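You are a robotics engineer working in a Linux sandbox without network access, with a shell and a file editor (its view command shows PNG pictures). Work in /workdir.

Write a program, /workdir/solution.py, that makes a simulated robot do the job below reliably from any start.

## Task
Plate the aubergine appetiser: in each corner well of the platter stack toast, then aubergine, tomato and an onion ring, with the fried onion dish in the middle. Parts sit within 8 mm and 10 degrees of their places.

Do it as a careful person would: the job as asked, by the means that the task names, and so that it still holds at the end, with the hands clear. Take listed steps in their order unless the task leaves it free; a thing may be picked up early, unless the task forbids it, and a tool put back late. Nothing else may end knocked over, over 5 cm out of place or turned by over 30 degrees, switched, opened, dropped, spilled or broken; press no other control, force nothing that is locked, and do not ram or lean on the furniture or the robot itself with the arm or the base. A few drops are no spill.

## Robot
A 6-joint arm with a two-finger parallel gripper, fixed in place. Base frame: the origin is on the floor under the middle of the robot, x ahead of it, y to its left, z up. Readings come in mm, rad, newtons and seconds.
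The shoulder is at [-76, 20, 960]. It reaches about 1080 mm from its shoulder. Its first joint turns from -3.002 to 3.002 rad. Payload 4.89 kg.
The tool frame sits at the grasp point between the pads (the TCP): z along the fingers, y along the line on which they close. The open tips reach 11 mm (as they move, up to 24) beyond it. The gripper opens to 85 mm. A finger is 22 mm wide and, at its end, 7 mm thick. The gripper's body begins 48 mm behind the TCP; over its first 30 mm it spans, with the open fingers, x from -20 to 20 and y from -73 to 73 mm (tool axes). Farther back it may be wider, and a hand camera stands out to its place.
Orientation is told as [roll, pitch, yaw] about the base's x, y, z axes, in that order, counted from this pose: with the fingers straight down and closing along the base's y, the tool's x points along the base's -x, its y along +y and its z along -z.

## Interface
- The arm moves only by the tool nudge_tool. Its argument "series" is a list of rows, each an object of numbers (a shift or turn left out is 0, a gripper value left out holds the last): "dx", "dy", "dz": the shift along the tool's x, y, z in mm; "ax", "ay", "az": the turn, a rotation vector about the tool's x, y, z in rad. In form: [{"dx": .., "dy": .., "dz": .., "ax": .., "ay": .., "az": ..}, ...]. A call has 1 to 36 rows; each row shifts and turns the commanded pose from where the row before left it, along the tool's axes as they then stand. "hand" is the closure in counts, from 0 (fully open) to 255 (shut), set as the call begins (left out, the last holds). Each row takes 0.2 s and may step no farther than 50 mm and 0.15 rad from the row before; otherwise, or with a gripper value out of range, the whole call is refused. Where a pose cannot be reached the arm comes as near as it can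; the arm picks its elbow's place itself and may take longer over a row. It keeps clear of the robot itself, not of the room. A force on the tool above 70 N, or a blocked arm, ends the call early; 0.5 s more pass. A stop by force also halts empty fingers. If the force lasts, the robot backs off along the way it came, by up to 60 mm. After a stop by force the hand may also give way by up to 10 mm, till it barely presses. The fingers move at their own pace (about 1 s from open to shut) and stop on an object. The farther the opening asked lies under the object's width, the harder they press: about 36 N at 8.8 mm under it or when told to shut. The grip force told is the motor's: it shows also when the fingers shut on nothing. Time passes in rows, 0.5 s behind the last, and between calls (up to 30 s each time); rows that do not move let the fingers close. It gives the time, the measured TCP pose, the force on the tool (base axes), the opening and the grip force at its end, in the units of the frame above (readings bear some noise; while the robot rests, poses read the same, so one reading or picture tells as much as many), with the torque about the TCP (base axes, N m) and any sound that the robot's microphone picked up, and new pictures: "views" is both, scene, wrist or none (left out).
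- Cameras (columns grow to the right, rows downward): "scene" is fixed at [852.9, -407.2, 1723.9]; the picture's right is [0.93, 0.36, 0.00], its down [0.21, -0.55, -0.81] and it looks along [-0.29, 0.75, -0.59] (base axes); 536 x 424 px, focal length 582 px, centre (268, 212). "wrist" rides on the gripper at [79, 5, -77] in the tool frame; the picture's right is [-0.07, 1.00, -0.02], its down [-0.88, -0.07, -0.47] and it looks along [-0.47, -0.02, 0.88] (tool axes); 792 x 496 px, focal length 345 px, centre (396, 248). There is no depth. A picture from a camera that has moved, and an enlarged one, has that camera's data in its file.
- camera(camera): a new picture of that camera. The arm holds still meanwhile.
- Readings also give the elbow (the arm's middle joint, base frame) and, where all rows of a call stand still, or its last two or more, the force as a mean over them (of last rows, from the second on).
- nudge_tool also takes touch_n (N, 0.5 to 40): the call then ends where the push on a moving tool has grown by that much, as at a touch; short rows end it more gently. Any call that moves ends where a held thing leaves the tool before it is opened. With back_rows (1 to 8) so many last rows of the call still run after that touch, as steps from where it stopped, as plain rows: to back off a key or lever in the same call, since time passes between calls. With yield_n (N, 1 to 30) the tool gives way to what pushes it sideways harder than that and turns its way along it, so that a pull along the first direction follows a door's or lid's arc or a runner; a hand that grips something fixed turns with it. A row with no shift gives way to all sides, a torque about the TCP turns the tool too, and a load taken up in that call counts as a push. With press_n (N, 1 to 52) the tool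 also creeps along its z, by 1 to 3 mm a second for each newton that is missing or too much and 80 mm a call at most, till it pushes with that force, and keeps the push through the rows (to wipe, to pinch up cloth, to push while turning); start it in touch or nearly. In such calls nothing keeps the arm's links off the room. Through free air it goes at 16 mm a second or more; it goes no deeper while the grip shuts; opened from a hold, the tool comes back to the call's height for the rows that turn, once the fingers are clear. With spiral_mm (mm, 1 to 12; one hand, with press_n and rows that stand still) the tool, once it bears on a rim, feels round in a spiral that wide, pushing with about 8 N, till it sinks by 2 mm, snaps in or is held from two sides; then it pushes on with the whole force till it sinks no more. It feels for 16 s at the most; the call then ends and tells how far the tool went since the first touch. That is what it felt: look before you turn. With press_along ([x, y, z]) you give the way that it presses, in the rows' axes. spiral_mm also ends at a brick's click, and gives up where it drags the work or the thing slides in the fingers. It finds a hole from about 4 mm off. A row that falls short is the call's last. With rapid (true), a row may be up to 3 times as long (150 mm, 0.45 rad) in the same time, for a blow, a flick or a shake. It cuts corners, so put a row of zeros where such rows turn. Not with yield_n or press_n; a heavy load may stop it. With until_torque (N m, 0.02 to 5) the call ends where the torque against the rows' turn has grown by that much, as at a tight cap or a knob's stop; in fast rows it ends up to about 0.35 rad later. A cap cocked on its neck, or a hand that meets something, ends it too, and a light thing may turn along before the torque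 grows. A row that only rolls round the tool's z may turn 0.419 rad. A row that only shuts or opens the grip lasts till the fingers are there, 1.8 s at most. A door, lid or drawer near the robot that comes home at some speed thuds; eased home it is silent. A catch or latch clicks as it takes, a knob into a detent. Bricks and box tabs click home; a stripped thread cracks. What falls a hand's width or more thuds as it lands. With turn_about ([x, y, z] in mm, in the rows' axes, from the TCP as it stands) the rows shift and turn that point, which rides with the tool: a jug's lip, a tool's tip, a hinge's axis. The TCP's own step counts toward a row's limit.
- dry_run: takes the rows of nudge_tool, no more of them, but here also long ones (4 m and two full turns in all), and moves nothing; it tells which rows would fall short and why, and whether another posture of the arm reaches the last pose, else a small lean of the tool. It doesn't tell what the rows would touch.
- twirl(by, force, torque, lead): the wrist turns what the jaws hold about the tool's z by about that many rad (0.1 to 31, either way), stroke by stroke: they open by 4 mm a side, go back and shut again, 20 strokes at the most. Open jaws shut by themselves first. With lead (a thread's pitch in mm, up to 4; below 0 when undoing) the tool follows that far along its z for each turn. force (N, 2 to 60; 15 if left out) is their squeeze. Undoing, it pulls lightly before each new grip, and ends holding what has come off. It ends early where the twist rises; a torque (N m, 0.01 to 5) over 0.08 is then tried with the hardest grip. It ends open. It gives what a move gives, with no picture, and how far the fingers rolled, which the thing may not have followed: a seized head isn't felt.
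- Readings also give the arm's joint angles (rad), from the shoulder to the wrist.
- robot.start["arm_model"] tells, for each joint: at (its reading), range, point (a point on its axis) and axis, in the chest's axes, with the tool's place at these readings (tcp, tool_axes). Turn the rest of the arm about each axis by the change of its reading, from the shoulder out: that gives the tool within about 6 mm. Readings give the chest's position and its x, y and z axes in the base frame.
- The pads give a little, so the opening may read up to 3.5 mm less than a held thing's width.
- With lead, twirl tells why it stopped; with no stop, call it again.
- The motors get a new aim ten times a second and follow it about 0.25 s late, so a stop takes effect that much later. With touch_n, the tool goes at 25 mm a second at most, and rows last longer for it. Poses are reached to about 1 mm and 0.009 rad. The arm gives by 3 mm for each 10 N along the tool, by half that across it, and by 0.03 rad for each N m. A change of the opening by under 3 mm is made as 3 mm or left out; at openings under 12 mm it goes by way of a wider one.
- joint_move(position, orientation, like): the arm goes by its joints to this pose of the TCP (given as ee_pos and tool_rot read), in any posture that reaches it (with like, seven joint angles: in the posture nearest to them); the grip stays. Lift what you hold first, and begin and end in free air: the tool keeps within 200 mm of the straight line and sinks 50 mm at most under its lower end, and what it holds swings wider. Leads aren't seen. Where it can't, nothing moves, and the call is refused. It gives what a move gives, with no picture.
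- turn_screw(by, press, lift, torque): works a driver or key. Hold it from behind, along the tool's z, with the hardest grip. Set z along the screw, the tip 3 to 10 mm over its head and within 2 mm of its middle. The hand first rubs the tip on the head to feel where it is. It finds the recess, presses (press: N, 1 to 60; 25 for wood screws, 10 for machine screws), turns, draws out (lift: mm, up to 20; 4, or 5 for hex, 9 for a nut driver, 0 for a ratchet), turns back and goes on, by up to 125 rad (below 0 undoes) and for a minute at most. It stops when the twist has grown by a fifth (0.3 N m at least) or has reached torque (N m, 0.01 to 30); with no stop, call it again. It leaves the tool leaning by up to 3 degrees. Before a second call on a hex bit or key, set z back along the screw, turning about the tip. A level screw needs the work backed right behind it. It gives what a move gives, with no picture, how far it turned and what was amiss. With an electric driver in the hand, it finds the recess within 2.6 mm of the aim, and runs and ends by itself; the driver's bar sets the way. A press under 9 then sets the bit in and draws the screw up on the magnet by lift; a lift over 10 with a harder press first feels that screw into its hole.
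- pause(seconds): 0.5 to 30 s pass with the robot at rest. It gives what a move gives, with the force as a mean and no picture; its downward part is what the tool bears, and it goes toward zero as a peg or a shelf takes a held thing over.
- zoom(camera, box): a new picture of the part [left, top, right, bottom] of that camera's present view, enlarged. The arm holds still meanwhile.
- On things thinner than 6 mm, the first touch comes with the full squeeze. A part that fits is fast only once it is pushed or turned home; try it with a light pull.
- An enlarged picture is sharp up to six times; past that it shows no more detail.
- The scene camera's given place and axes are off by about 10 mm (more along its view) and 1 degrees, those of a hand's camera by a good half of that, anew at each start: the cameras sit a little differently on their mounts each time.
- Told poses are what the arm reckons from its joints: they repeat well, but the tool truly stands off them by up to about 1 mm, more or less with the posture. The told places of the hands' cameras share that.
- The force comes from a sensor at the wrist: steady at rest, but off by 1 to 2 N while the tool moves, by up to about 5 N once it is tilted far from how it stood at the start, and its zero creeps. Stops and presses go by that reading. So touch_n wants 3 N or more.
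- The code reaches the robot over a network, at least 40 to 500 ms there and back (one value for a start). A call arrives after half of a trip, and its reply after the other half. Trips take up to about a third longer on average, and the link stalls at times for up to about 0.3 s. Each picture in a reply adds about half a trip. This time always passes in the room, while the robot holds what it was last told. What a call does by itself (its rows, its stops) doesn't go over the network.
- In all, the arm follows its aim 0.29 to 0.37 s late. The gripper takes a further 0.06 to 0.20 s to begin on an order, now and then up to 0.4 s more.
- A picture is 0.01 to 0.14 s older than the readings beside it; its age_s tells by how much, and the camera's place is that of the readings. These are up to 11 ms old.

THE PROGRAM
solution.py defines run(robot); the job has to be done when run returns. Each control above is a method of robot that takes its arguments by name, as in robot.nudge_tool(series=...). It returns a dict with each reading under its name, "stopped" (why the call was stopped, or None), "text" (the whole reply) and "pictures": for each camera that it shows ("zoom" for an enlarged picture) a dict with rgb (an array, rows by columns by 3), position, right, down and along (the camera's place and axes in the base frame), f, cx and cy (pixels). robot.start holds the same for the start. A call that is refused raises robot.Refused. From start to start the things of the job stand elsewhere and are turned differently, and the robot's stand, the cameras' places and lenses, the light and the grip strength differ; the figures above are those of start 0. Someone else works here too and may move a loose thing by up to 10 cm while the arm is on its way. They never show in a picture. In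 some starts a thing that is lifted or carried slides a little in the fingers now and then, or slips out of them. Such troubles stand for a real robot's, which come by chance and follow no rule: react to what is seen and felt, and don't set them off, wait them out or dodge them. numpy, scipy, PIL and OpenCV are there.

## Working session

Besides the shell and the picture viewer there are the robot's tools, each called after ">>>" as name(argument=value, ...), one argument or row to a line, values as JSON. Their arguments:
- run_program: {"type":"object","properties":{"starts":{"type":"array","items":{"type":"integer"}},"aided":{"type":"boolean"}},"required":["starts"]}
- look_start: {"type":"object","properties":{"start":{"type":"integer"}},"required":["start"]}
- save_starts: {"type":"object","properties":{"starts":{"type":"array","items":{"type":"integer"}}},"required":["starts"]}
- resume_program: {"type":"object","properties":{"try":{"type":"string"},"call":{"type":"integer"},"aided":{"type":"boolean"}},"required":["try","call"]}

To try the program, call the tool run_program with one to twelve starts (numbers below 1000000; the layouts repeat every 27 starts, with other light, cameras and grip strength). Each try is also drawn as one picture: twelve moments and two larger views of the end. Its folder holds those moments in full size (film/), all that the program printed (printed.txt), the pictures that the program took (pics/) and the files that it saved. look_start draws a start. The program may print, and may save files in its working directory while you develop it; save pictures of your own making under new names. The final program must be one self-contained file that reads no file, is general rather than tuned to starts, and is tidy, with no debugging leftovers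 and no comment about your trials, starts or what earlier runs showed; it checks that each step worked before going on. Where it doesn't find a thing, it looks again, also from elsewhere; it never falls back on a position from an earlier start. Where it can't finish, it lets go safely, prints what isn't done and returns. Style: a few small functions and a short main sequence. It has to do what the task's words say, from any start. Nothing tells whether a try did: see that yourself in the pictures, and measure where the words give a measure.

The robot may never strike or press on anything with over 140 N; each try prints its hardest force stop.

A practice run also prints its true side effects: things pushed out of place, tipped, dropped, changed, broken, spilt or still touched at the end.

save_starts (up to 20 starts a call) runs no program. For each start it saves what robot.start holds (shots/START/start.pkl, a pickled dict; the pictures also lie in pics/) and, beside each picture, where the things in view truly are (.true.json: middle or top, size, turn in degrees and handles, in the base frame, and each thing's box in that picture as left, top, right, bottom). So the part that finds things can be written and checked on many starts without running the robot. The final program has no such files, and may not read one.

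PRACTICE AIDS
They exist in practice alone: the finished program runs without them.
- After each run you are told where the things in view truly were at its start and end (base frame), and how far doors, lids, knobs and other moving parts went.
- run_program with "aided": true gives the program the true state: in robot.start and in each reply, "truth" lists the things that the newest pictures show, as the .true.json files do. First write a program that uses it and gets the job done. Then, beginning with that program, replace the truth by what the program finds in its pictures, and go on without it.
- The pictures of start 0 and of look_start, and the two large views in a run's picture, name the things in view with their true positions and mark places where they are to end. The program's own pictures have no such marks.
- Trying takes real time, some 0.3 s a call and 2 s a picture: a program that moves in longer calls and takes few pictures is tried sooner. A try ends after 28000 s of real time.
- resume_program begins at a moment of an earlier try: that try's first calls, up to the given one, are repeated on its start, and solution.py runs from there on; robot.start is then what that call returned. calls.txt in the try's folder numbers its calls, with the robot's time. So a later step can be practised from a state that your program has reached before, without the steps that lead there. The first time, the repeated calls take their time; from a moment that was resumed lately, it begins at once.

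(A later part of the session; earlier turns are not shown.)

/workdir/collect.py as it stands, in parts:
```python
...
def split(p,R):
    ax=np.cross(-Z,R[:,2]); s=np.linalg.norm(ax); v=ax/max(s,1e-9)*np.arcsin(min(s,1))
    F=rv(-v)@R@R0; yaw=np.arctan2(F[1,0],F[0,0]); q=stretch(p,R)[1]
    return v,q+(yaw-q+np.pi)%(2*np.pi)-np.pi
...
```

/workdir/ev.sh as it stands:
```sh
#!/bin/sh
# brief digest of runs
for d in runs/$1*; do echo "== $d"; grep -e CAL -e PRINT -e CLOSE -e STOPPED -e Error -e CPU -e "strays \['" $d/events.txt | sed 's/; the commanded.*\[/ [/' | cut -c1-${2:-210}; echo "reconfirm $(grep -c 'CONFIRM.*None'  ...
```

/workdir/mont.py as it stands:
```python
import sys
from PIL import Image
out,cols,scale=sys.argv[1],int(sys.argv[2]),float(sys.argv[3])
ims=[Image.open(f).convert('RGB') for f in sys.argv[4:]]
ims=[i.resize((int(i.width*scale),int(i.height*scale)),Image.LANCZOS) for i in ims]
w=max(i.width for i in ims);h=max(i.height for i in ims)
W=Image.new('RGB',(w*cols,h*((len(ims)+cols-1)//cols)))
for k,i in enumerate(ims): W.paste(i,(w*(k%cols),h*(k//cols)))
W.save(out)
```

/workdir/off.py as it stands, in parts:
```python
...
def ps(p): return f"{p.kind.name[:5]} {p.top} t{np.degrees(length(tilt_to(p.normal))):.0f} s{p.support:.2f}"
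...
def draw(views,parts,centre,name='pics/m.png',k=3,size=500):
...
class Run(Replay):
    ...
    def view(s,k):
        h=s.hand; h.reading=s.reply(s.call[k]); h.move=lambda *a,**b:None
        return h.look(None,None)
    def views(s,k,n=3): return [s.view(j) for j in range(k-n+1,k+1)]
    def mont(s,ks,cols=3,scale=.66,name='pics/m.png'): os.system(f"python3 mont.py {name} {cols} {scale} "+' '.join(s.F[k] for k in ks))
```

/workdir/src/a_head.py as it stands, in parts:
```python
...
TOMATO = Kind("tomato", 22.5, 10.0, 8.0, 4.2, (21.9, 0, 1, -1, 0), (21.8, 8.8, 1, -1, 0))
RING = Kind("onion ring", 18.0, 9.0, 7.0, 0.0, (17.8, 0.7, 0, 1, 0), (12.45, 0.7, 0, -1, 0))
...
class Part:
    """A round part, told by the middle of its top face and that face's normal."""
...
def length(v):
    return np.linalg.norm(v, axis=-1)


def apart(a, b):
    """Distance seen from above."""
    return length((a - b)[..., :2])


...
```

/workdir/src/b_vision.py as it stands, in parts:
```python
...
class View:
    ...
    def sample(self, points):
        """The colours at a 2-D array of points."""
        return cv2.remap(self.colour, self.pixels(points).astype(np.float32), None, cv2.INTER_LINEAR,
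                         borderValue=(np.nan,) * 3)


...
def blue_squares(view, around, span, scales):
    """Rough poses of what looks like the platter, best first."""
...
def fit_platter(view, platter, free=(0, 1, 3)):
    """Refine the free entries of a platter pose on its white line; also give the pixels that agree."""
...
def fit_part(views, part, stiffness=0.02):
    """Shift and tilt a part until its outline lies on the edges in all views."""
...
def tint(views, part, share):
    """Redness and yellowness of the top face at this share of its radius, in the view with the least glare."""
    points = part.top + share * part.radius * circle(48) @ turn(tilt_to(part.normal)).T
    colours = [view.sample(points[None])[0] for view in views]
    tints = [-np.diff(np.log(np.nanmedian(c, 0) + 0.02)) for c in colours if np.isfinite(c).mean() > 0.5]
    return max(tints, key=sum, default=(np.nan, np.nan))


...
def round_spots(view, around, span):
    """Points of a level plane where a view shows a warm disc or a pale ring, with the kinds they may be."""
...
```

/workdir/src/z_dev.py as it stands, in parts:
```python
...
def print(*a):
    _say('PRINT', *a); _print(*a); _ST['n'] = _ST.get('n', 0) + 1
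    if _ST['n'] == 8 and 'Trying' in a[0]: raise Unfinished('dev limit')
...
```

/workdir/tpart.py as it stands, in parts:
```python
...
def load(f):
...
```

```bash
cd /workdir && ./ev.sh 017 170
```

```text
== runs/017_start10
[9|p9] CAL [538.3 536.9 866.3] 43.4 0.95 [-3.  10.8 -2.4] [-0.3  0.3  0.5] 0.29
[49|p32] STOPPED stopped in row 1: the held thing left the tool [-0.6, 0.0, 0.9]
[72|p42] PRINT Trying again: the toast has moved
[89|p52] STOPPED stopped in row 1: the held thing left the tool [-0.6, 0.5, 0.0]
[114|p63] STOPPED stopped in row 1: the held thing left the tool [0.1, -0.4, 0.3]
[115|p63] STOPPED stopped in row 1: the held thing left the tool [0.2, -0.3, 0.2]
[116|p63] STOPPED stopped in row 5: the held thing left the tool [0.4, 0.0, -0.7]
[116|p63] PRINT Trying again: stopped in row 5: the held thing left the tool; the commanded pose is now the measured one
[133|p71] STOPPED stopped in row 1: the held thing left the tool [-0.1, -0.3, -0.6]
[133|p71] PRINT Trying again: stopped in row 1: the held thing left the tool; the commanded pose is now the measured one
[149|p79] CLOSE [536.  456.4 873.9] far ['toast [536.8 456.9 872.8] t6 s0.94'] near ['toast [536.3 456.6 874.2] t4 s1.00']
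[157|p83] STOPPED stopped in row 1: the held thing left the tool [0.0, -0.3, 0.2]
[179|p91] STOPPED stopped in row 1: the held thing left the tool [-0.8, -0.1, 0.8]
[286|p143] STOPPED stopped in row 1: the held thing left the tool [-0.5, -0.6, 0.1]
[315|p162] PRINT Not finished: the platter is lost from sight. Not in place: tomato, tomato, tomato, onion ring, onion ring, onion ring, onion ring, fried onion dish.
[317|p162] CPU 139
reconfirm 2; surveys 16 
[278|p139] INSPECT [538.3 536.8] 8 strays [] aub:0.6/-0.3/1/1.00 aub:0.8/-0.6/1/0.99 aub:0.6/-0.1/1/0.99 aub:0.4/0.1/1/0.98
== runs/017_start11
[9|p9] CAL [444.3 603.9 870.1] 50.0 0.964 [4.1 9.6 2.3] [0.4 0.1 0.4] 0.15
[71|p42] PRINT Trying again: the toast has moved
[213|p100] STOPPED stopped in row 7: the force on the tool changed by as much as was asked [-0.2, 0.3, 0.0]
[213|p100] PRINT Trying again: a finger met something beside the tomato
[462|p191] PRINT The appetiser is plated.
[462|p191] CPU 177
reconfirm 3; surveys 17 
[462|p191] INSPECT [444.2 604.1] 17 strays [] oni:0.4/-0.5/0/1.00 oni:0.1/-0.8/0/0.98 oni:0.9/-0.9/1/0.98 fri:1.0/0.8/3/0.94 oni:0.8/-0.7/2/0.92
== runs/017_start12
[9|p9] CAL [606.1 425.9 871.1] 40.0 0.937 [-4.6  5.8 -0.6] [-1.  -0.1  0. ] 0.2
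[55|p33] STOPPED stopped in row 5: the force on the tool changed by as much as was asked [-0.2, 0.0, 1.0]
[65|p39] CLOSE [526.7 433.1 878.6] far ['toast [527.  430.8 881. ] t7 s1.00'] near ['toast [527.2 430.6 881.2] t7 s1.00']
[65|p39] INSPECT [605.8 426.1] 1 strays ['toast [527.2 430.6 881.2] t7 s1.00'] toa:0.4/-0.9/1/1.00
[275|p139] PRINT Not finished: the platter is lost from sight. Not in place: tomato, tomato, tomato, onion ring, onion ring, onion ring, onion ring, fried onion dish.
[277|p139] CPU 120
reconfirm 3; surveys 17 
[239|p116] INSPECT [605.9 425.9] 8 strays [] aub:0.5/-0.7/1/1.00 aub:0.2/-0.6/1/1.00 aub:0.7/0.1/0/0.96 aub:0.8/0.3/1/0.95
== runs/017_start13
[9|p9] CAL [496.4 679.5 883.4] 51.7 1.034 [3.8 2.6 5.8] [ 0.3 -0.  -0.3] 0.36
[439|p182] PRINT The appetiser is plated.
[439|p182] CPU 168
reconfirm 2; surveys 17 
[439|p182] INSPECT [496.4 679.6] 17 strays [] oni:1.1/0.2/1/1.00 oni:0.9/-0.8/3/1.00 oni:0.1/-0.1/0/1.00 oni:0.7/0.2/0/0.96 fri:0.6/1.3/2/0.94
== runs/017_start14
[9|p9] CAL [500.9 596.4 866.9] 39.9 1.029 [  0.7  -4.8 -11. ] [ 0.2 -0.3  0.6] 0.2
[197|p88] STOPPED stopped in row 1: the held thing left the tool [0.3, 0.9, -0.5]
[241|p105] STOPPED stopped in row 1: the held thing left the tool [1.1, -0.2, 2.0]
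[260|p112] CLOSE [493.2 509.2 897.8] far ['tomat [492.6 507.9 897.6] t9 s0.97'] near ['tomat [493.1 509.5 897.7] t8 s0.98']
[268|p116] STOPPED stopped in row 1: the held thing left the tool [0.6, -0.3, 0.5]
[285|p123] CLOSE [493.3 509.2 897.8] far ['tomat [492.6 507.8 898.5] t12 s0.93'] near ['tomat [492.9 509.5 897.7] t7 s0.99']
[319|p134] CLOSE [493.2 509.2 897.8] far ['tomat [492.7 507.9 898. ] t10 s0.92'] near ['tomat [493.1 509.7 897.4] t7 s1.00']
[347|p145] CLOSE [493.3 509.1 897.8] far ['tomat [492.7 507.9 897.8] t10 s0.93'] near ['tomat [493.  509.5 897.5] t7 s1.00']
[420|p169] PRINT The appetiser is plated.
[420|p169] CPU 181
reconfirm 0; surveys 17 
[420|p169] INSPECT [500.9 596.3] 17 strays [] oni:0.1/-0.6/1/1.00 oni:0.8/-0.2/2/1.00 oni:0.5/-0.6/1/1.00 fri:1.3/1.2/2/0.96 oni:0.3/-1.0/3/0.90
== runs/017_start15
[9|p9] CAL [706.7 478.2 876.8] 18.3 0.946 [-2.   5.5 -3.5] [ 0.1 -0.5  0.3] 0.24
[415|p158] PRINT The appetiser is plated.
[415|p158] CPU 174
reconfirm 1; surveys 17 
[415|p158] INSPECT [707.  478.5] 17 strays [] oni:0.9/-0.4/1/1.00 oni:0.5/-0.3/1/1.00 oni:0.5/-0.7/1/1.00 oni:1.0/-0.4/2/0.96 fri:0.6/1.1/2/0.94
== runs/017_start16
[9|p9] CAL [454.  583.9 879.7] 37.3 1.054 [-0.2  4.8  1.9] [ 0.4  0.1 -0.4] 0.18
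[429|p160] PRINT The appetiser is plated.
[429|p160] CPU 167
reconfirm 2; surveys 17 
[429|p160] INSPECT [454.  584.2] 17 strays [] oni:0.3/-0.3/0/1.00 oni:1.3/-0.6/1/0.99 oni:0.7/-0.6/1/0.98 fri:0.6/0.6/2/0.98 oni:0.4/-1.5/3/0.90
== runs/017_start17
[9|p9] CAL [542.2 535.8 880.8] 45.8 0.949 [ 6.7  2.4 -3.9] [ 0.1 -0.7 -0.3] 0.16
[28|p24] STOPPED stopped in row 1: the held thing left the tool [0.5, -0.3, 0.0]
[29|p24] STOPPED stopped in row 1: the held thing left the tool [0.2, -0.1, 0.0]
[30|p24] STOPPED stopped in row 5: the held thing left the tool [0.1, 0.0, -0.3]
[30|p24] PRINT Trying again: stopped in row 5: the held thing left the tool; the commanded pose is now the measured one
[67|p40] STOPPED stopped in row 1: the held thing left the tool [0.5, 0.0, 0.4]
[68|p40] STOPPED stopped in row 1: the held thing left the tool [0.4, -0.4, 0.3]
[215|p96] STOPPED stopped in row 1: the held thing left the tool [0.5, 0.0, 0.3]
[439|p170] PRINT The appetiser is plated.
[439|p170] CPU 173
reconfirm 0; surveys 17 
[439|p170] INSPECT [542.2 535.9] 17 strays [] oni:1.1/-0.2/1/1.00 oni:0.6/-0.3/1/1.00 fri:0.3/1.0/2/1.00 oni:0.7/-0.5/1/0.97 oni:0.4/-0.4/1/0.97
== runs/017_start18
[9|p9] CAL [585.3 504.  868.4] 37.1 0.975 [ 0.9 -3.   6.8] [-0.1  0.2  0.3] 0.17
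[221|p114] PRINT Trying again: the tomato has moved
[269|p146] PRINT Not finished: the platter is lost from sight. Not in place: tomato, tomato, tomato, onion ring, onion ring, onion ring, onion ring, fried onion dish.
[271|p146] CPU 127
reconfirm 1; surveys 17 
[233|p123] INSPECT [585.4 504.2] 8 strays [] aub:0.7/-0.1/1/1.00 aub:0.7/-0.8/0/1.00 aub:0.8/-0.2/0/0.99 aub:0.8/-0.8/0/0.97
== runs/017_start19
[9|p9] CAL [592.3 481.4 879. ] 34.8 1.045 [ 0.2 -1.2  0.9] [ 0.6 -0.   0.5] 0.13
[455|p194] PRINT The appetiser is plated.
[455|p194] CPU 167
reconfirm 5; surveys 17 
[455|p194] INSPECT [592.6 481.2] 17 strays [] oni:1.2/-1.4/1/1.00 oni:0.5/-1.0/1/1.00 oni:0.7/-1.1/0/1.00 fri:0.5/0.3/3/0.95 oni:0.8/-1.3/1/0.84
== runs/017_start8
[9|p9] CAL [446.7 604.5 869.3] 36.8 0.932 [-4.   5.8 -0.1] [-0.1 -0.  -0.2] 0.21
[80|p43] STOPPED stopped in row 11: the held thing left the tool [0.6, -0.2, 0.5]
[80|p43] PRINT Trying again: stopped in row 11: the held thing left the tool; the commanded pose is now the measured one
[90|p50] CLOSE [440.1 526.  879.3] far ['toast [440.1 526.  879.3] t8 s1.00'] near ['toast [440.1 526.2 880.2] t9 s1.00']
[90|p50] INSPECT [446.8 604.3] 2 strays ['toast [440.1 526.2 880.2] t9 s1.00'] toa:0.3/-1.1/4/1.00 toa:0.4/-0.3/1/1.00
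[218|p100] STOPPED stopped in row 6: the force on the tool changed by as much as was asked [0.5, 0.7, 1.7]
[293|p131] CLOSE [435.7 526.1 897.2] far ['tomat [435.4 524.6 898.2] t15 s0.93'] near ['tomat [435.  526.2 897.2] t1 s1.00']
[319|p142] CLOSE [435.4 526.  897.2] far ['tomat [435.1 524.5 898.3] t16 s0.98'] near ['tomat [434.9 526.2 897.6] t2 s1.00']
[398|p162] CLOSE [435.5 526.1 897.2] far ['tomat [435.  525.1 897. ] t11 s0.92'] near ['tomat [435.1 526.2 897.3] t2 s0.99']
[461|p194] PRINT Not finished: no further onion ring was found. Not in place: onion ring, fried onion dish.
[463|p194] CPU 194
reconfirm 2; surveys 16 
[437|p170] INSPECT [446.9 604.5] 15 strays [] oni:1.1/-0.1/1/1.00 oni:0.5/-0.6/1/1.00 oni:0.0/-0.6/1/0.99 tom:0.6/-0.5/0/0.97
== runs/017_start9
[9|p9] CAL [590.6 485.1 876.2] 31.5 0.947 [2.9 0.8 4.1] [ 0.1 -0.1  0.4] 0.21
[157|p74] STOPPED stopped in row 9: the force on the tool changed by as much as was asked [-0.4, 0.5, 0.8]
[178|p82] STOPPED stopped in row 9: the force on the tool changed by as much as was asked [-0.5, 0.7, 0.8]
[178|p82] PRINT Trying again: a finger met something beside the aubergine
[298|p134] CLOSE [572.4 407.  904.6] far ['tomat [572.2 406.  903.7] t10 s0.97'] near ['tomat [571.5 406.4 902.7] t2 s0.99']
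[378|p174] PRINT Not finished: no further onion ring was found. Not in place: onion ring, onion ring, fried onion dish.
[380|p174] CPU 222
reconfirm 1; surveys 15 
[354|p150] INSPECT [591.1 484.8] 14 strays [] tom:0.7/-2.1/1/1.00 tom:0.7/-0.7/7/0.99 oni:1.4/-2.0/1/0.99 oni:1.3/-2.2/0/0.96
```

```bash
cd /workdir && cat > t3.py <<'E'
exec(open('off.py').read())
for n in ('017_start10','017_start12','017_start18'):
    R=Run(n); K=max(R.call); print(n,K,R.pl)
    for k in range(K-5,K+1):
        v=R.view(k); bs=blue_squares(v,R.pl[:3],330,[R.pl[4]])
        out=[]
        for b in bs[:3]:
            p,px=fit_platter(v,b); out.append(((b-R.pl)[:2],round(np.degrees(b[3]-R.pl[3]),1),(p-R.pl)[:2],round(np.degrees(p[3]-R.pl[3]),1),len(px)))
        p,px=fit_platter(v,R.pl)
        print(k,out,'direct',(p-R.pl)[:2],len(px))
R.mont(range(K-2,K+1))
E
python3 t3.py
```

```text
017_start10 162 [538.3 536.9 866.3   0.8   1. ]
157 [(array([-27., -24.]), np.float64(-4.4), array([-27.7, -26.4]), np.float64(-0.1), 0)] direct [0.5 0.1] 138
158 [(array([0., 0.]), np.float64(1.6), array([-0.1, -0.2]), np.float64(-0.0), 200)] direct [-0.1 -0.2] 200
159 [(array([-3., -3.]), np.float64(1.6), array([-0.1, -0.5]), np.float64(0.0), 167)] direct [-0.1 -0.5] 167
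160 [(array([ 0., -3.]), np.float64(1.6), array([0.1, 0.2]), np.float64(-0.0), 158)] direct [0.1 0.2] 158
161 [(array([0., 0.]), np.float64(1.6), array([-0.2, -0.2]), np.float64(-0.0), 190)] direct [-0.2 -0.2] 190
162 [(array([-24., -21.]), np.float64(-4.4), array([-28.5, -27.1]), np.float64(-0.0), 73)] direct [0.3 0. ] 133
017_start12 139 [606.1 425.9 871.1   0.7   0.9]
134 [(array([-18., -15.]), np.float64(-1.0), array([-26.2, -21.5]), np.float64(0.1), 0)] direct [-0.4  0.2] 129
135 [(array([0., 0.]), np.float64(-1.0), array([-0.4,  0. ]), np.float64(0.0), 200)] direct [-0.4  0. ] 200
136 [(array([-3.,  0.]), np.float64(5.0), array([-0.7, -0.4]), np.float64(-0.0), 161)] direct [-0.7 -0.4] 161
137 [(array([0., 0.]), np.float64(-1.0), array([-0.3,  0. ]), np.float64(-0.0), 157)] direct [-0.3  0. ] 157
138 [(array([0., 0.]), np.float64(-1.0), array([0.1, 0.2]), np.float64(0.0), 187)] direct [0.1 0.2] 187
139 [(array([-24., -12.]), np.float64(-13.0), array([-29.8, -24.9]), np.float64(-0.0), 77)] direct [0.1 0.2] 110
017_start18 146 [585.3 504.  868.4   0.6   1. ]
141 [(array([-42., -30.]), np.float64(1.9), array([-35.8, -27.2]), np.float64(0.0), 89)] direct [-0.1 -0.2] 143
142 [(array([-3.,  0.]), np.float64(-1.1), array([-0.1, -0. ]), np.float64(0.0), 200)] direct [-0.1 -0. ] 200
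143 [(array([ 0., -3.]), np.float64(-1.1), array([0.3, 0.4]), np.float64(0.0), 160)] direct [0.3 0.4] 160
144 [(array([ 0., -3.]), np.float64(-1.1), array([0., 0.]), np.float64(0.0), 171)] direct [0. 0.] 171
145 [(array([0., 0.]), np.float64(-1.1), array([-0.1, -0.1]), np.float64(0.0), 192)] direct [-0.1 -0.1] 192
146 [(array([-27., -15.]), np.float64(-10.1), array([-33.1, -25.2]), np.float64(0.1), 84)] direct [-0.3 -0.3] 112
```

View /workdir/pics/m.png

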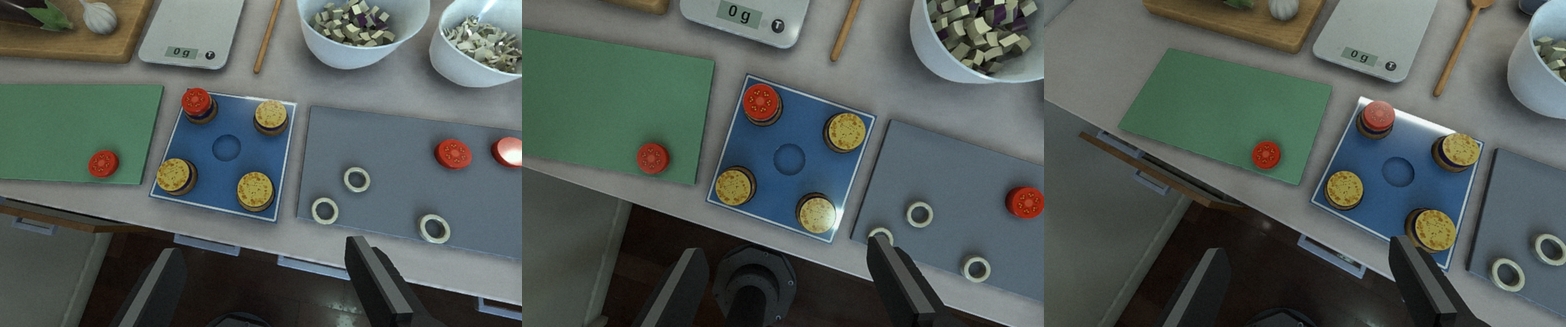

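```bash
cd /workdir && cat > t4.py <<'E'
exec(open('off.py').read())
rows=[]
for n,pts,ks in (('017_start8',[(572,328,865)],range(171,195)),('017_start9',[(645,241,871)],range(151,175))):
    R=Run(n)
    for c in pts:
        c=np.array(c,float); V=[R.view(k) for k in ks]
        V=[v for v in V if np.isfinite(v.sample(c[None,None])).all()]
        V.sort(key=lambda v:length(v.eye-c))
        rows.append(draw(V[:4],[],c,None,k=2,size=380))
        for v in V[:8]:
            sp=[(round(float(apart(s,c)),1),len(k)) for s,k in round_spots(v,np.r_[c[:2],R.pl[2]+8],60)]
            print(n,round(length(v.eye-c)),sp)
        p=fit_part(V[:4],Part(RING,R.pl[4],c,Z)); print(ps(p),tint(V[:4],p,.85))
cv2.imwrite('pics/m.png',np.vstack(rows)[...,::-1])
E
python3 t4.py; grep SURVEY runs/017_start{8,9}/events.txt | tr ';' '\n' | grep onion; grep -e 'MEASURE oni' runs/017_start{8,9}/events.txt
```

```text
017_start8 315 []
017_start8 323 []
017_start8 327 []
017_start8 344 [(61.1, 4)]
017_start8 345 []
017_start8 358 []
017_start8 371 []
017_start8 374 [(56.2, 4)]
onion [571.9 327.4 864.4] t1 s0.94 [-0.   0.1]
017_start9 308 [(61.6, 4)]
017_start9 325 []
017_start9 327 [(53.4, 4)]
017_start9 329 [(56.2, 4)]
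017_start9 347 []
017_start9 370 [(54.2, 4), (45.6, 4)]
017_start9 372 []
017_start9 392 []
onion [645.8 241.  867.9] t2 s0.99 [0.  0.1]
 onion [645.8 385.  873. ] t0 s1.00
 onion [521.2 423.5 865. ] t0 s0.99
 onion [607.9 279.7 863.4] t2 s0.99
 onion [538.4 652.5 876.6] t1 s0.99
 onion [458.3 699.5 876.9] t1 s0.97
runs/017_start8/events.txt:[322|p145] MEASURE onion [521.5 423.9 864.2] t1 s1.00 shift [ 0.3  0.4 -0.7] 1464
runs/017_start8/events.txt:[359|p154] MEASURE onion [645.7 385.3 872.9] t1 s1.00 shift [-0.1  0.2 -0.1] 325
runs/017_start8/events.txt:[401|p165] MEASURE onion [608.  279.6 864.5] t1 s0.98 shift [ 0.1 -0.1  1. ] 1338
runs/017_start9/events.txt:[301|p137] MEASURE onion [535.5 652.9 877.3] t2 s0.99 shift [-2.9  0.4  0.7] 2043
runs/017_start9/events.txt:[324|p145] MEASURE onion [455.7 700.3 877.7] t1 s1.00 shift [-2.5  0.8  0.7] 409
```

View /workdir/pics/m.png

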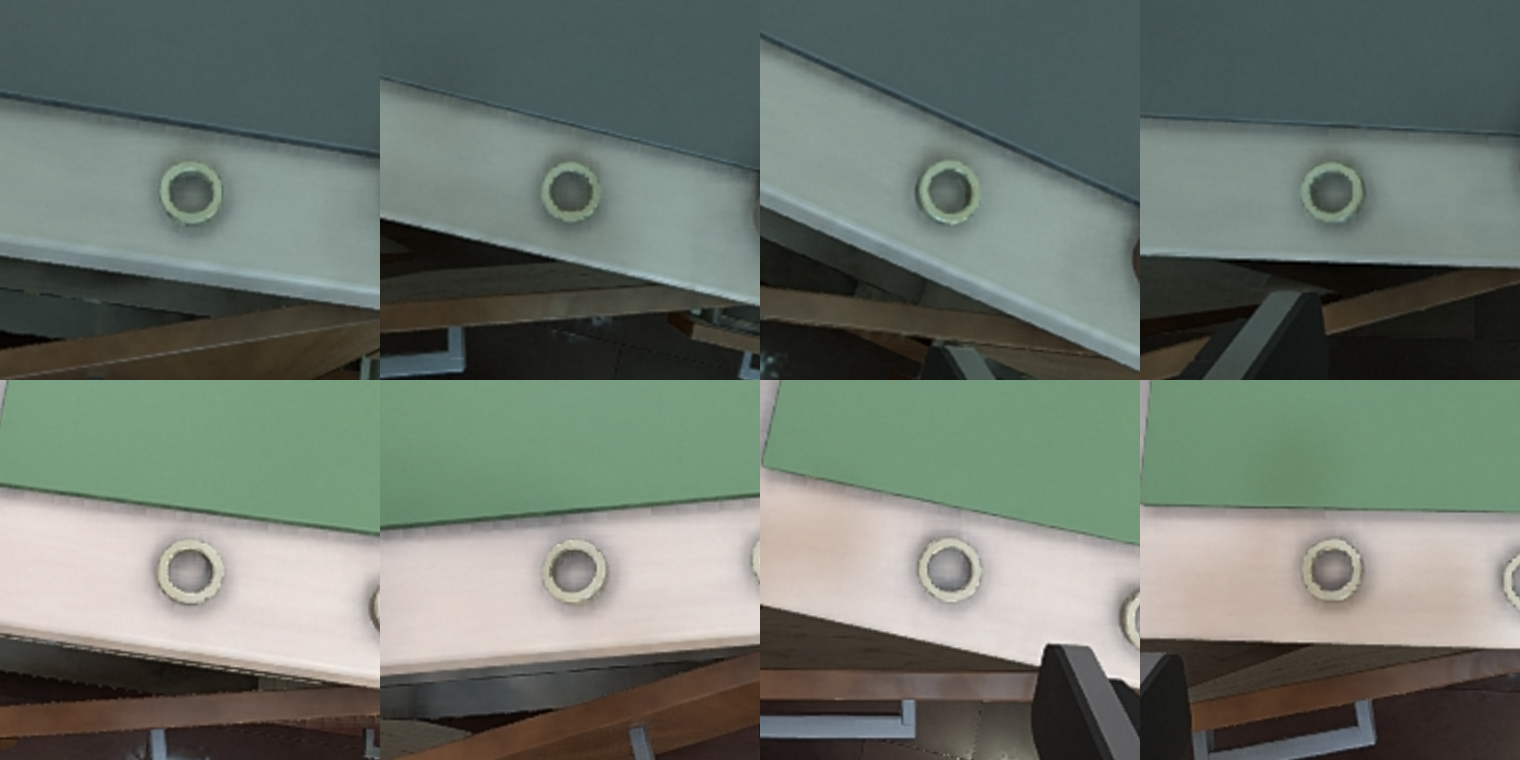

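```bash
cd /workdir && nproc && free -g | head -2; sed -n '/^\[4[0-9]|/,/^\[16[0-9]|/p' runs/017_start10/events.txt | grep -v -e INSPECT -e GRASP | sed 's/; the commanded.*\[/ [/' | cut -c1-130; python3 - <<'E'
import pickle
for n,rng in (('017_start10',list(range(110,118))+list(range(129,135))),('017_start17',range(25,32))):
    s,L=pickle.load(open(f'runs/{n}/log.pkl','rb'))
    for i in rng:
        n_,a,r=L[i]; print(i+1,len(a['series']),a.get('hand'),r['grip_width'],r['grip_force'],r['ee_pos'],r['clock'],(r['stopped'] or '')[:45])
E
```

```text
2
               total        used        free      shared  buff/cache   available
Mem:               3           0           2           0           0           3
[44|p31] MEASURE toast [420.8 758.  873.6] t2 s1.00 shift [ 0.1 -0.1  0. ] 2739
[46|p32] ONEVIEW 1.0 [-0.3 -0.2  0.1] [-1.2 -0.9  0. ] 1.0 F 0.0
[48|p32] FEEL [ 0.2 -0.2 -0.4] [-0.4, -0.1, 0.7] 0.0
[49|p32] STOPPED stopped in row 1: the held thing left the tool [-0.6, 0.0, 0.9]
[50|p32] SQUEEZE toast 51.3 48.8 2.6 [-0.2, 0.0, 1.0]
[54|p33] ONEVIEW 0.3 [-0.6 -0.4  0.2] [-1.8 -1.2  0. ] 0.81 F 2.6
[54|p33] CONFIRM False None
[58|p35] ONEVIEW 0.3 [-0.1 -0.5  0.3] [-0.  -0.6  0. ] 0.84 F 2.4
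[58|p35] CONFIRM True [0. 0.]
[60|p35] FEEL [-0.2  0.2  0. ] [-0.6, -0.3, 0.2] 2.0
[70|p41] MEASURE toast [347.5 836.4 873.6] t2 s1.00 shift [ 0.1 -0.2 -0.1] 2370
[72|p42] ONEVIEW 1.0 [ 0.  0. -0.] [ 0. -0.  0.] 0.0 F 0.0
[72|p42] PRINT Trying again: the toast has moved
[84|p51] MEASURE toast [317.6 904.8 873.5] t2 s1.00 shift [-30.   68.3  -0.1] 1723
[86|p52] ONEVIEW 1.0 [-0.3 -0.   0.1] [-1.5 -0.2 -0.4] 1.0 F 0.2
[88|p52] FEEL [-0.   0.3  0. ] [-0.2, 0.5, 0.5] 0.0
[89|p52] STOPPED stopped in row 1: the held thing left the tool [-0.6, 0.5, 0.0]
[90|p52] SQUEEZE toast 51.3 48.8 2.8 [-0.4, 0.4, 0.1]
[94|p53] ONEVIEW 0.3 [-0.6 -0.4  0.6] [-2.8  0.3 -0.8] 0.88 F 2.8
[94|p53] CONFIRM False [ 0.4 -0.1]
[96|p53] FEEL [-0.5  0.4 -0.1] [-0.4, 0.1, 0.2] 2.5
[109|p62] MEASURE toast [406.6 785.4 873.8] t2 s1.00 shift [  88.7 -119.9    0.6] 1659
[111|p63] ONEVIEW 1.0 [-0.1  0.   0.2] [-1.1 -1.1  0. ] 1.0 F 0.1
[113|p63] FEEL [-0.5 -0.4 -0.3] [-0.2, -0.4, 0.2] 0.0
[114|p63] STOPPED stopped in row 1: the held thing left the tool [0.1, -0.4, 0.3]
[115|p63] STOPPED stopped in row 1: the held thing left the tool [0.2, -0.3, 0.2]
[115|p63] SQUEEZE toast 51.3 49.7 4.2 [0.2, -0.3, 0.2]
[116|p63] STOPPED stopped in row 5: the held thing left the tool [0.4, 0.0, -0.7]
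[116|p63] PRINT Trying again: stopped in row 5: the held thing left the tool; the commanded pose is now the measured one
[117|p64] ONEVIEW 0.3 [ 0.7 -0.2  0.3] [ 1.1 -0.5  0. ] 0.12 F 0.1
[127|p70] MEASURE toast [406.3 784.8 873.1] t3 s1.00 shift [ -1.   -1.  -35.7] 1791
[129|p71] ONEVIEW 1.0 [-0.5 -0.2  0.2] [-0.6 -1.3  0. ] 0.98 F 0.1
[131|p71] FEEL [-0.1  0.2  0. ] [-0.2, -0.5, 0.0] 0.0
[132|p71] SQUEEZE toast 51.3 47.1 18.3 [-0.5, -0.5, 0.7]
[133|p71] STOPPED stopped in row 1: the held thing left the tool [-0.1, -0.3, -0.6]
[133|p71] PRINT Trying again: stopped in row 1: the held thing left the tool; the commanded pose is now the measured one
[134|p72] ONEVIEW 0.3 [-0.7 -0.7 -0. ] [-1.1 -2.3  0.1] 0.84 F 1.9
[137|p73] ONEVIEW 0.3 [-0.1 -0.4  0.3] [-0.1 -0.8  0. ] 0.84 F 2.3
[139|p73] FEEL [ 0.6 -0.8  0.2] [-0.2, -0.2, 0.0] 1.8
[149|p79] CLOSE [536.  456.4 873.9] far ['toast [536.8 456.9 872.8] t6 s0.94'] near ['toast [536.3 456.6 874.2] t4 s1.00']
[152|p82] MEASURE toast [452.1 695.6 873.5] t4 s1.00 shift [-0.6 -1.1 -0.1] 2002
[154|p83] ONEVIEW 1.0 [-0.5 -0.   0.3] [-2.  -1.9  0.1] 0.85 F 0.1
[156|p83] FEEL [-0.2  1.1  0.1] [-0.3, -0.7, -0.1] 0.1
[157|p83] STOPPED stopped in row 1: the held thing left the tool [0.0, -0.3, 0.2]
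[158|p83] SQUEEZE toast 51.3 49.2 1.3 [0.1, -0.5, -0.1]
[162|p84] ONEVIEW 0.3 [-0.9 -0.3 -0. ] [-2.3 -3.6  0.1] 0.81 F 1.7
111 5 None 61.2 0.1 [406.5, 787.2, 907.5] 316.5 
112 3 None 61.2 0.0 [407.2, 785.8, 900.4] 318.0 
113 9 None 61.2 0.0 [406.2, 785.3, 885.6] 320.6 
114 1 112 49.9 1.6 [406.6, 785.7, 886.5] 322.9 stopped in row 1: the held thing left the too
115 1 112 49.7 4.2 [406.6, 785.7, 886.9] 324.4 stopped in row 1: the held thing left the too
116 5 None 51.3 1.1 [407.1, 786.0, 907.2] 325.8 stopped in row 5: the held thing left the too
117 4 None 47.6 0.1 [407.3, 786.2, 921.9] 327.4 
118 2 76 59.6 0.0 [407.3, 786.2, 921.8] 329.1 
130 3 None 61.2 0.0 [406.9, 786.5, 899.7] 365.4 
131 9 None 61.2 0.0 [406.4, 785.7, 885.2] 368.1 
132 1 112 47.1 18.3 [406.1, 785.8, 886.2] 369.3 
133 5 None 49.2 2.4 [406.1, 785.8, 887.3] 370.0 stopped in row 1: the held thing left the too
134 4 None 49.2 1.9 [406.2, 785.9, 902.2] 371.7 
135 6 None 49.2 1.2 [405.9, 785.8, 966.8] 373.8 
26 3 None 61.1 0.0 [483.6, 725.7, 916.0] 99.0 
27 9 None 61.1 0.2 [483.6, 724.6, 901.6] 101.5 
28 1 112 49.3 3.5 [483.5, 724.6, 901.3] 103.6 stopped in row 1: the held thing left the too
29 1 112 49.3 4.2 [483.5, 724.6, 901.5] 104.8 stopped in row 1: the held thing left the too
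30 5 None 47.7 0.1 [483.7, 725.3, 921.1] 106.2 stopped in row 5: the held thing left the too
31 4 None 47.7 0.1 [483.8, 725.3, 936.0] 107.8 
32 2 76 59.5 0.0 [483.8, 725.3, 936.0] 109.5 
```

```bash
cd /workdir && cat > sq.py <<'E'
import pickle,glob,re,sys,numpy as np
rows=[]
for d in sorted(sum((glob.glob(f'runs/{p}*') for p in sys.argv[2:]),[])):
    s,L=pickle.load(open(d+'/log.pkl','rb')); ev=open(d+'/events.txt').read().splitlines()
    out=[]
    for l in ev:
        m=re.match(r'\[(\d+)\|p\d+\] SQUEEZE (\w+) ([\d.]+)',l)
        if not m or m[2]!=sys.argv[1]: continue
        i=int(m[1])-1; w=float(m[3]); j=i
        while 'hand' in L[j-1][1]: j-=1
        ask=85*(1-L[i][1]['hand']/255)
        f=lambda r:f"{r['grip_width']-ask:.1f}/{r['grip_force']:.1f}{'!' if r['stopped'] else ''}"
        nxt=[]
        for k in range(i+1,i+4):
            nxt.append(f(L[k][2]))
            if L[k][2]['stopped']: break
        out.append(' '.join(f(L[k][2]) for k in range(max(j,i-1),i+1))+'>'+nxt[-1])
    print(d[5:].replace('start',''),w,' | '.join(out))
E
python3 sq.py toast 016 017; python3 sq.py auber 016 017;
```

```text
016_1 55.8 1.7/4.7>1.7/4.7 | 1.3/3.4>1.3/3.8 | 1.7/4.9>1.7/5.0 | 2.1/5.3>2.1/4.8
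016_3 58.3 1.5/5.2>1.1/4.7 | 1.9/6.8>1.9/6.3 | 1.5/5.6>1.5/5.3 | 1.9/5.7! 1.9/4.4>1.9/4.9
016_4 50.4 2.2/3.7>2.2/3.9 | 1.8/3.2>1.8/3.0 | 1.8/3.4>1.8/3.2 | 1.8/4.2>1.8/3.0
016_5 52.5 1.8/4.3>1.8/4.4 | 1.8/4.3>1.8/4.1 | 1.8/4.2>1.8/4.2 | 1.8/4.6>1.8/4.2
016_6 55.7 2.0/4.6>2.0/4.2 | 1.6/3.8>1.6/3.5 | 2.0/4.1>2.0/4.2 | 1.2/4.7! 1.2/3.8>1.2/3.2
016_7 54.0 2.1/4.9>2.1/4.7 | 2.1/4.6>2.1/4.7 | 2.1/4.9>2.1/4.5 | 1.7/4.0>1.7/4.4
017_10 51.3 2.0/5.4>1.5/4.9 | 1.1/3.0! 1.1/2.6>1.1/2.4 | 1.1/2.9! 1.1/2.8>1.1/2.6 | 2.2/1.6! 2.0/4.2!>3.6/1.1! | -0.6/18.3>1.5/2.4! | 1.1/1.7! 1.5/1.3>1.5/1.5
017_11 52.1 2.1/6.2>2.1/6.4 | 2.1/7.3>2.1/8.0 | 1.8/4.7>1.8/4.1 | 2.4/5.6>2.4/6.0
017_12 50.6 1.6/4.4>1.6/4.0 | 1.6/3.7>1.3/2.7 | 2.8/5.8>2.0/4.2 | 2.0/4.6>2.0/5.1 | 1.6/3.1>1.6/3.6
017_13 55.8 2.0/4.2>2.0/4.5 | 1.7/4.7>1.3/4.8 | 1.7/3.0>1.7/3.2 | 1.7/4.0>1.7/4.0
017_14 55.6 2.1/5.5>2.1/4.9 | 2.1/4.8>2.1/5.1 | 2.1/4.7>2.1/4.8 | 1.5/3.8>1.5/3.7
017_15 51.1 2.3/4.9>2.3/4.3 | 1.8/4.9>1.8/5.9 | 2.3/4.4>2.3/4.9 | 2.3/5.9>2.3/4.6
017_16 56.9 2.3/4.8>2.3/5.0 | 2.3/5.2>2.3/5.2 | 2.0/6.3>2.0/6.0 | 2.0/4.3>2.0/4.6
017_17 51.3 1.6/3.5! 1.6/4.2!>0.0/0.1! | 0.9/5.6>0.6/5.9 | 1.6/2.7! 1.9/5.4!>1.6/3.1 | 1.6/7.1>1.6/6.8 | 1.6/6.3>1.6/6.4
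017_18 52.6 2.1/4.6>2.1/4.1 | 1.8/5.9>1.8/6.0 | 1.5/3.6>1.5/3.7 | 1.8/7.5>1.8/7.4
017_19 56.4 1.3/3.7>1.3/3.4 | 1.9/3.3>1.9/3.6 | 1.9/4.0>1.9/3.6 | 2.2/3.9>2.2/3.9
017_8 50.3 8.1/0.0 0.5/1.9>0.5/1.8 | 1.4/5.3>1.4/4.6 | 1.4/4.4>-0.3/0.0! | 1.4/5.4>1.4/4.9 | 1.4/2.0>1.7/5.2
017_9 51.1 1.9/7.2>1.9/7.2 | 1.9/4.1>1.6/4.1 | 1.9/6.7>1.9/6.2 | 1.6/3.3>1.6/3.6
016_1 51.7 2.3/5.3>2.3/5.5 | 2.3/5.6>2.3/5.2 | 2.3/5.5>2.3/4.9 | 2.3/5.2>2.3/5.2
016_3 53.9 2.0/5.4>1.6/6.8 | 1.6/3.7>1.6/5.7 | 2.0/5.6>1.6/4.4 | 1.6/6.8>1.6/6.9
016_4 46.7 2.2/5.1>2.2/4.6 | 1.8/4.3>1.8/5.2 | 2.2/3.7>2.2/4.4 | 2.2/4.7>2.2/4.4
016_5 48.6 2.2/5.1>2.2/5.0 | 1.9/4.0>1.9/4.5 | 2.2/4.6>2.2/4.8 | 2.2/4.5>2.2/4.2
016_6 51.6 2.2/5.3>1.8/4.6 | 1.8/4.4>1.8/4.1 | 2.2/4.3>2.2/4.3 | 1.0/3.8>1.0/4.1
016_7 50.0 2.1/5.0>2.1/5.3 | 2.5/4.0>2.5/3.9 | 2.1/5.0>2.1/5.1 | 1.7/3.2>1.7/3.5
017_10 47.5 2.0/5.2! 2.0/5.0>2.0/4.8 | 1.5/7.8>1.5/8.1 | 1.5/4.2>1.5/4.4 | 1.5/6.4>1.5/6.5
017_11 48.2 2.1/5.2>2.1/5.0 | 1.8/6.4>1.8/6.2 | 1.8/6.0>1.8/6.7 | 1.8/4.8>1.8/4.5
017_12 46.8 1.5/4.3>1.5/4.1 | 2.3/5.0>2.3/5.5 | 2.3/3.9>2.3/4.4 | 2.3/6.1>2.3/5.8
017_13 51.7 2.5/4.9>2.5/5.7 | 2.5/4.7>2.5/5.0 | 2.5/4.3>2.5/4.4 | 2.5/4.6>2.5/4.9
017_14 51.5 1.2/3.3>1.2/3.5 | 1.5/5.4>1.5/5.3 | 1.5/4.7>1.5/4.3 | 2.2/4.3>2.2/4.1
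017_15 47.3 1.9/4.6>1.9/3.9 | 1.9/6.4>1.9/6.3 | 1.0/4.8>1.0/5.4 | 1.9/6.6>1.9/6.6
017_16 52.7 2.2/4.4>2.2/4.5 | 1.3/9.0>1.8/4.7 | 1.8/6.3>1.8/5.4 | 2.2/5.2>2.2/5.5
017_17 47.5 1.4/5.6>1.4/6.1 | 1.4/4.5>1.4/5.0 | 1.4/6.0>1.4/6.5 | 1.1/4.0>1.1/4.1
017_18 48.7 2.1/4.7>2.1/4.6 | 1.5/6.0>1.5/5.8 | 1.8/4.0>1.8/3.4 | 1.8/7.0>1.8/6.1
017_19 52.3 2.0/6.0>2.0/6.4 | 2.0/6.8>2.0/5.9 | 1.7/5.5>1.7/5.5 | 2.0/4.1>2.0/4.1
017_8 46.6 2.2/6.6>2.2/6.2 | 2.2/5.0>2.2/5.4 | 1.8/5.2>1.8/4.8 | 1.8/4.9>1.5/4.3
017_9 47.3 2.2/7.6>2.2/7.7 | 2.2/8.2>2.2/8.1 | 1.9/8.1>1.9/7.0 | 2.2/5.3>2.2/5.4
```

```bash
cd /workdir && f(){ grep -B$3 -A$4 "$2" runs/017_start$1/events.txt | grep -v INSPECT | sed 's/; the commanded.*\[/ [/' | cut -c1-150; echo; }; f 11 'finger met' 5 6; f 9 'finger met' 5 6; f 9 '157|p74. STOP' 3 3; f 12 '55|p33. STOP' 9 1; f 8 '218|p100. STOP' 3 2; f 18 'has moved' 3 6; head -14 runs/017_start8/events.txt | tail -11 | cut -c1-150
```

```text
[209|p99] MEASURE tomat [592.3 558.8 873.1] t2 s1.00 shift [ 0.2 -0.1 -0.2] 2781
[209|p99] GRASP lean 0.0 gap 5.0 post [688.8   0.6  -1.3] bite 7.7 crowd 0.0
[211|p100] ONEVIEW 1.0 [-0.1  0.1  0.1] [-0.3 -0.8  0. ] 0.94 F 0.1
[213|p100] STOPPED stopped in row 7: the force on the tool changed by as much as was asked [-0.2, 0.3, 0.0]
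[213|p100] FEEL [-0.  -0.5  5.9] [-0.2, 0.3, 0.0] 0.0
[213|p100] PRINT Trying again: a finger met something beside the tomato
[222|p106] MEASURE tomat [592.2 558.7 873.7] t3 s1.00 shift [-0.1 -0.2  0.6] 2940
[222|p106] GRASP lean 0.0 gap 5.0 post [692.4   0.6  -2.6] bite 7.7 crowd 0.3
[224|p107] ONEVIEW 1.0 [0.2 0.4 0.5] [-1.3 -0.7  0. ] 0.96 F 0.1
[226|p107] FEEL [ 0.  -0.4 -0. ] [-0.2, -0.2, 1.0] 0.1
[227|p107] SQUEEZE tomat 43.4 39.9 1.4 [-0.1, 0.2, 2.1]

[174|p81] MEASURE auber [333.4 687.4 872.2] t1 s1.00 shift [-0.5 -0.4  0.4] 1642
[174|p81] GRASP lean 0.1 gap 5.0 post [674.4   1.    0.4] bite 9.0 crowd 0.1
[176|p82] ONEVIEW 1.0 [-0.1 -0.1 -0. ] [-0.2  0.  -0. ] 1.0 F 0.0
[178|p82] STOPPED stopped in row 9: the force on the tool changed by as much as was asked [-0.5, 0.7, 0.8]
[178|p82] FEEL [0.2 0.1 4.6] [-0.5, 0.7, 0.8] 0.0
[178|p82] PRINT Trying again: a finger met something beside the aubergine
[187|p88] MEASURE auber [333.3 687.4 872.6] t1 s1.00 shift [-0.   0.   0.5] 1904
[187|p88] GRASP lean 0.0 gap 5.0 post [647.3   1.   -0.7] bite 9.0 crowd 0.1
[189|p89] ONEVIEW 1.0 [-0.1 -0.4  0. ] [-0.4  0.1  0. ] 1.0 F 0.1
[191|p89] FEEL [ 0.9  0.6 -0.4] [-0.1, 1.0, 0.7] 0.1
[192|p89] SQUEEZE auber 47.3 45.9 5.3 [0.1, 0.8, 1.3]

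[153|p73] MEASURE auber [373.9 635.1 872.9] t1 s1.00 shift [-0.6 -0.4  1.1] 3438
[153|p73] GRASP lean 0.1 gap 5.0 post [588.6   0.9  -2.7] bite 9.0 crowd 0.3
[155|p74] ONEVIEW 1.0 [-0.4 -0.2 -0.1] [-0.3  0.4 -0. ] 1.0 F 0.1
[157|p74] STOPPED stopped in row 9: the force on the tool changed by as much as was asked [-0.4, 0.5, 0.8]
[157|p74] FEEL [-0.3  0.5  2.1] [-0.4, 0.5, 0.8] 0.1
[158|p74] SQUEEZE auber 47.3 45.6 8.1 [-0.1, 0.0, 3.8]
[162|p75] ONEVIEW 0.3 [-0.7  0.   0. ] [-1.  -0.1 -0.1] 0.88 F 7.4

[34|p25] FEEL [ 0.  -0.2 -0.1] [0.6, -0.5, 0.4] 3.8
[44|p31] MEASURE toast [496.5 633.9 878.3] t1 s1.00 shift [ 0.5  0.3 -0.3] 2826
[44|p31] GRASP lean 0.0 gap 5.0 post [686.1   0.8  -1.4] bite 8.9 crowd 0.0
[46|p32] ONEVIEW 1.0 [0.  0.2 0.1] [-0.4 -0.7  0. ] 1.0 F 0.1
[48|p32] FEEL [ 0.3  0.2 -0.5] [-0.2, -0.2, 1.1] 0.0
[49|p32] SQUEEZE toast 50.6 48.6 3.7 [0.0, 0.1, 1.0]
[53|p33] ONEVIEW 0.3 [ 2.6 -0.   2.6] [-4.1  0.1  0.1] 0.72 F 3.0
[53|p33] CONFIRM False [0.6 0.5]
[55|p33] STOPPED stopped in row 5: the force on the tool changed by as much as was asked [-0.2, 0.0, 1.0]
[55|p33] FEEL [-0.4  0.6  5.6] [-0.2, 0.0, 1.0] 2.8

[212|p99] SQUEEZE auber 46.6 44.8 4.9 [-0.1, 0.1, 2.2]
[216|p100] ONEVIEW 0.3 [ 1.1 -0.2  1.4] [-3.7 -0.  -0.3] 0.81 F 4.7
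[216|p100] CONFIRM False [0.1 0.2]
[218|p100] STOPPED stopped in row 6: the force on the tool changed by as much as was asked [0.5, 0.7, 1.7]
[218|p100] FEEL [0.6 0.1 1.5] [0.5, 0.7, 1.7] 4.3

[219|p113] MEASURE tomat [752.3 431.6 872.1] t2 s1.00 shift [-0.1 -0.3 -0.2] 2857
[219|p113] GRASP lean 0.0 gap 5.0 post [734.3   0.4  -2.6] bite 7.8 crowd 0.0
[221|p114] ONEVIEW 1.0 [0.2 0.1 0.2] [-0.5 -0.2  0. ] 0.12 F 0.1
[221|p114] PRINT Trying again: the tomato has moved
[236|p126] MEASURE tomat [752.4 431.6 872.1] t3 s1.00 shift [ 0.1 -0.  -0. ] 2885
[236|p126] GRASP lean 0.0 gap 5.0 post [735.9   0.4   0.1] bite 7.8 crowd 0.1
[238|p127] ONEVIEW 1.0 [-0.   0.1 -0.1] [1.1 0.1 0. ] 1.0 F 0.0
[240|p127] FEEL [-0.2  0.3 -0.3] [0.0, 0.4, -0.1] 0.0
[241|p127] SQUEEZE tomat 43.9 39.1 1.9 [0.3, 0.3, 1.3]

[23|p23] MEASURE toast [314.3 735.7 876.9] t1 s1.00 shift [ 0.4  0.1 -0.1] 2163
[23|p23] GRASP lean 0.0 gap 5.0 post [693.8   1.1  -1.9] bite 8.9 crowd 0.1
[25|p24] ONEVIEW 1.0 [0.2 0.  0.2] [-1.3 -0.6  0. ] 1.0 F 0.1
[27|p24] FEEL [ 0.4 -0.6  0. ] [0.0, -0.2, 0.7] 0.1
[30|p24] SQUEEZE toast 50.3 46.8 1.9 [0.2, 0.0, 0.8]
[34|p25] ONEVIEW 0.3 [-0.2 -0.   0.4] [-2.1 -0.4  0. ] 0.69 F 1.8
[34|p25] CONFIRM False None
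[38|p27] ONEVIEW 0.3 [-0.1 -0.1  0.2] [ 0.1 -0.3 -0. ] 0.75 F 1.7
[38|p27] CONFIRM True [0.5 0.2]
[40|p27] FEEL [ 0.  -0.4  0. ] [-0.3, -0.3, 0.7] 1.4
[48|p31] INSPECT [446.8 604.4] 1 strays [] toa:0.4/-1.4/4/0.99
```

```bash
cd /workdir && python3 - <<'E'
import glob,re,numpy as np
for d in sorted(glob.glob('runs/01[67]*')+glob.glob('runs/009*')):
    ev=open(d+'/events.txt').read().splitlines(); kind=''
    for i,l in enumerate(ev):
        if 'SQUEEZE' in l: kind=l.split()[2]
        if 'GRASP' in l: lean=l.split()[3]
        m=re.search(r'ONEVIEW 0.3 \[(.*?)\] \[(.*?)\] ([\d.]+)',l)
        if m:
            s=np.array(m[1].split(),float); t=np.array(m[2].split(),float)
            if np.linalg.norm(s)>1.8 or np.linalg.norm(t)>6 or .15<float(m[3])<.5:
                fe=next((x for x in ev[i:] if 'FEEL' in x),'')
                print(d[5:],kind,lean,l[:75],fe[fe.find('FEEL'):][:24])
E
cat > t5.py <<'E'
exec(open('off.py').read())
R=Run('016_start4'); V=R.views(99); c=np.array([634.3,402.2,876.2]); p=fit_part(V,Part(TOMATO,R.pl[4],c,Z)); print(ps(p))
a=draw(V,[p],c,None,k=4,size=380)
R2=Run('017_start18'); v=R2.view(114); a=np.hstack([a,draw([v],[],np.array([752.3,431.6,872.1]),None,k=1.5,size=380)])
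R=Run('017_start8'); V=R.views(128); c=np.array([435,526.2,897.2]); p=fit_part(V,Part(TOMATO,R.pl[4],c,Z)); print(ps(p))
b=draw(V,[p],c,None,k=5,size=380)
R2=Run('017_start12'); v=R2.view(33); b=np.hstack([b,draw([v],[],R2.hand.position,None,k=1.5,size=380)])
cv2.imwrite('pics/m.png',np.vstack([a,b])[...,::-1])
E
python3 t5.py
```

```text
016_start5 onion 0.0 [373|p141] ONEVIEW 0.3 [-0.3 -0.  -1.1] [6.2 1.9 0.4] 0.34 F 1.5 FEEL [0.8 0.5 0.2] [0.4,
016_start5 onion 0.0 [406|p149] ONEVIEW 0.3 [-0.2  0.2 -0.1] [-0.4 -0.4  0. ] 0.47 F 1.1 FEEL [ 0.4 -0.2  0. ] [0
016_start5 onion 0.0 [410|p151] ONEVIEW 0.3 [-0.1 -0.1 -0.5] [2.7 1.8 0.1] 0.31 F 0.8 FEEL [ 0.4 -0.2  0. ] [0
016_start7 tomat 0.2 [264|p113] ONEVIEW 0.3 [1.8 0.6 0.8] [-1.  -0.5 -0.2] 0.06 F 0.0 FEEL [-0.1 -0.1 -0.1] [0
017_start12 toast 0.0 [53|p33] ONEVIEW 0.3 [ 2.6 -0.   2.6] [-4.1  0.1  0.1] 0.72 F 3.0 FEEL [-0.4  0.6  5.6] [-
017_start15 onion 0.0 [358|p139] ONEVIEW 0.3 [0.1 0.2 0.1] [-0.1  0.   0. ] 0.47 F 1.2 FEEL [-0.9  0.2 -0.3] [-
017_start17 toast 0.0 [31|p25] ONEVIEW 0.3 [-1.6 -1.  -1.7] [3.1 1.9 0.1] 0.22 F 0.1 FEEL [-0.1 -0.4  0.3] [0
017_start19 tomat 0.0 [284|p124] ONEVIEW 0.3 [ 1.  -0.2  1.5] [-3.3 -0.   0.1] 0.62 F 1.5 FEEL [-0.4  0.5  0.2] [0
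tomat [634.4 402.1 875.3] t3 s0.97
tomat [435.4 524.6 898.2] t15 s0.93
```

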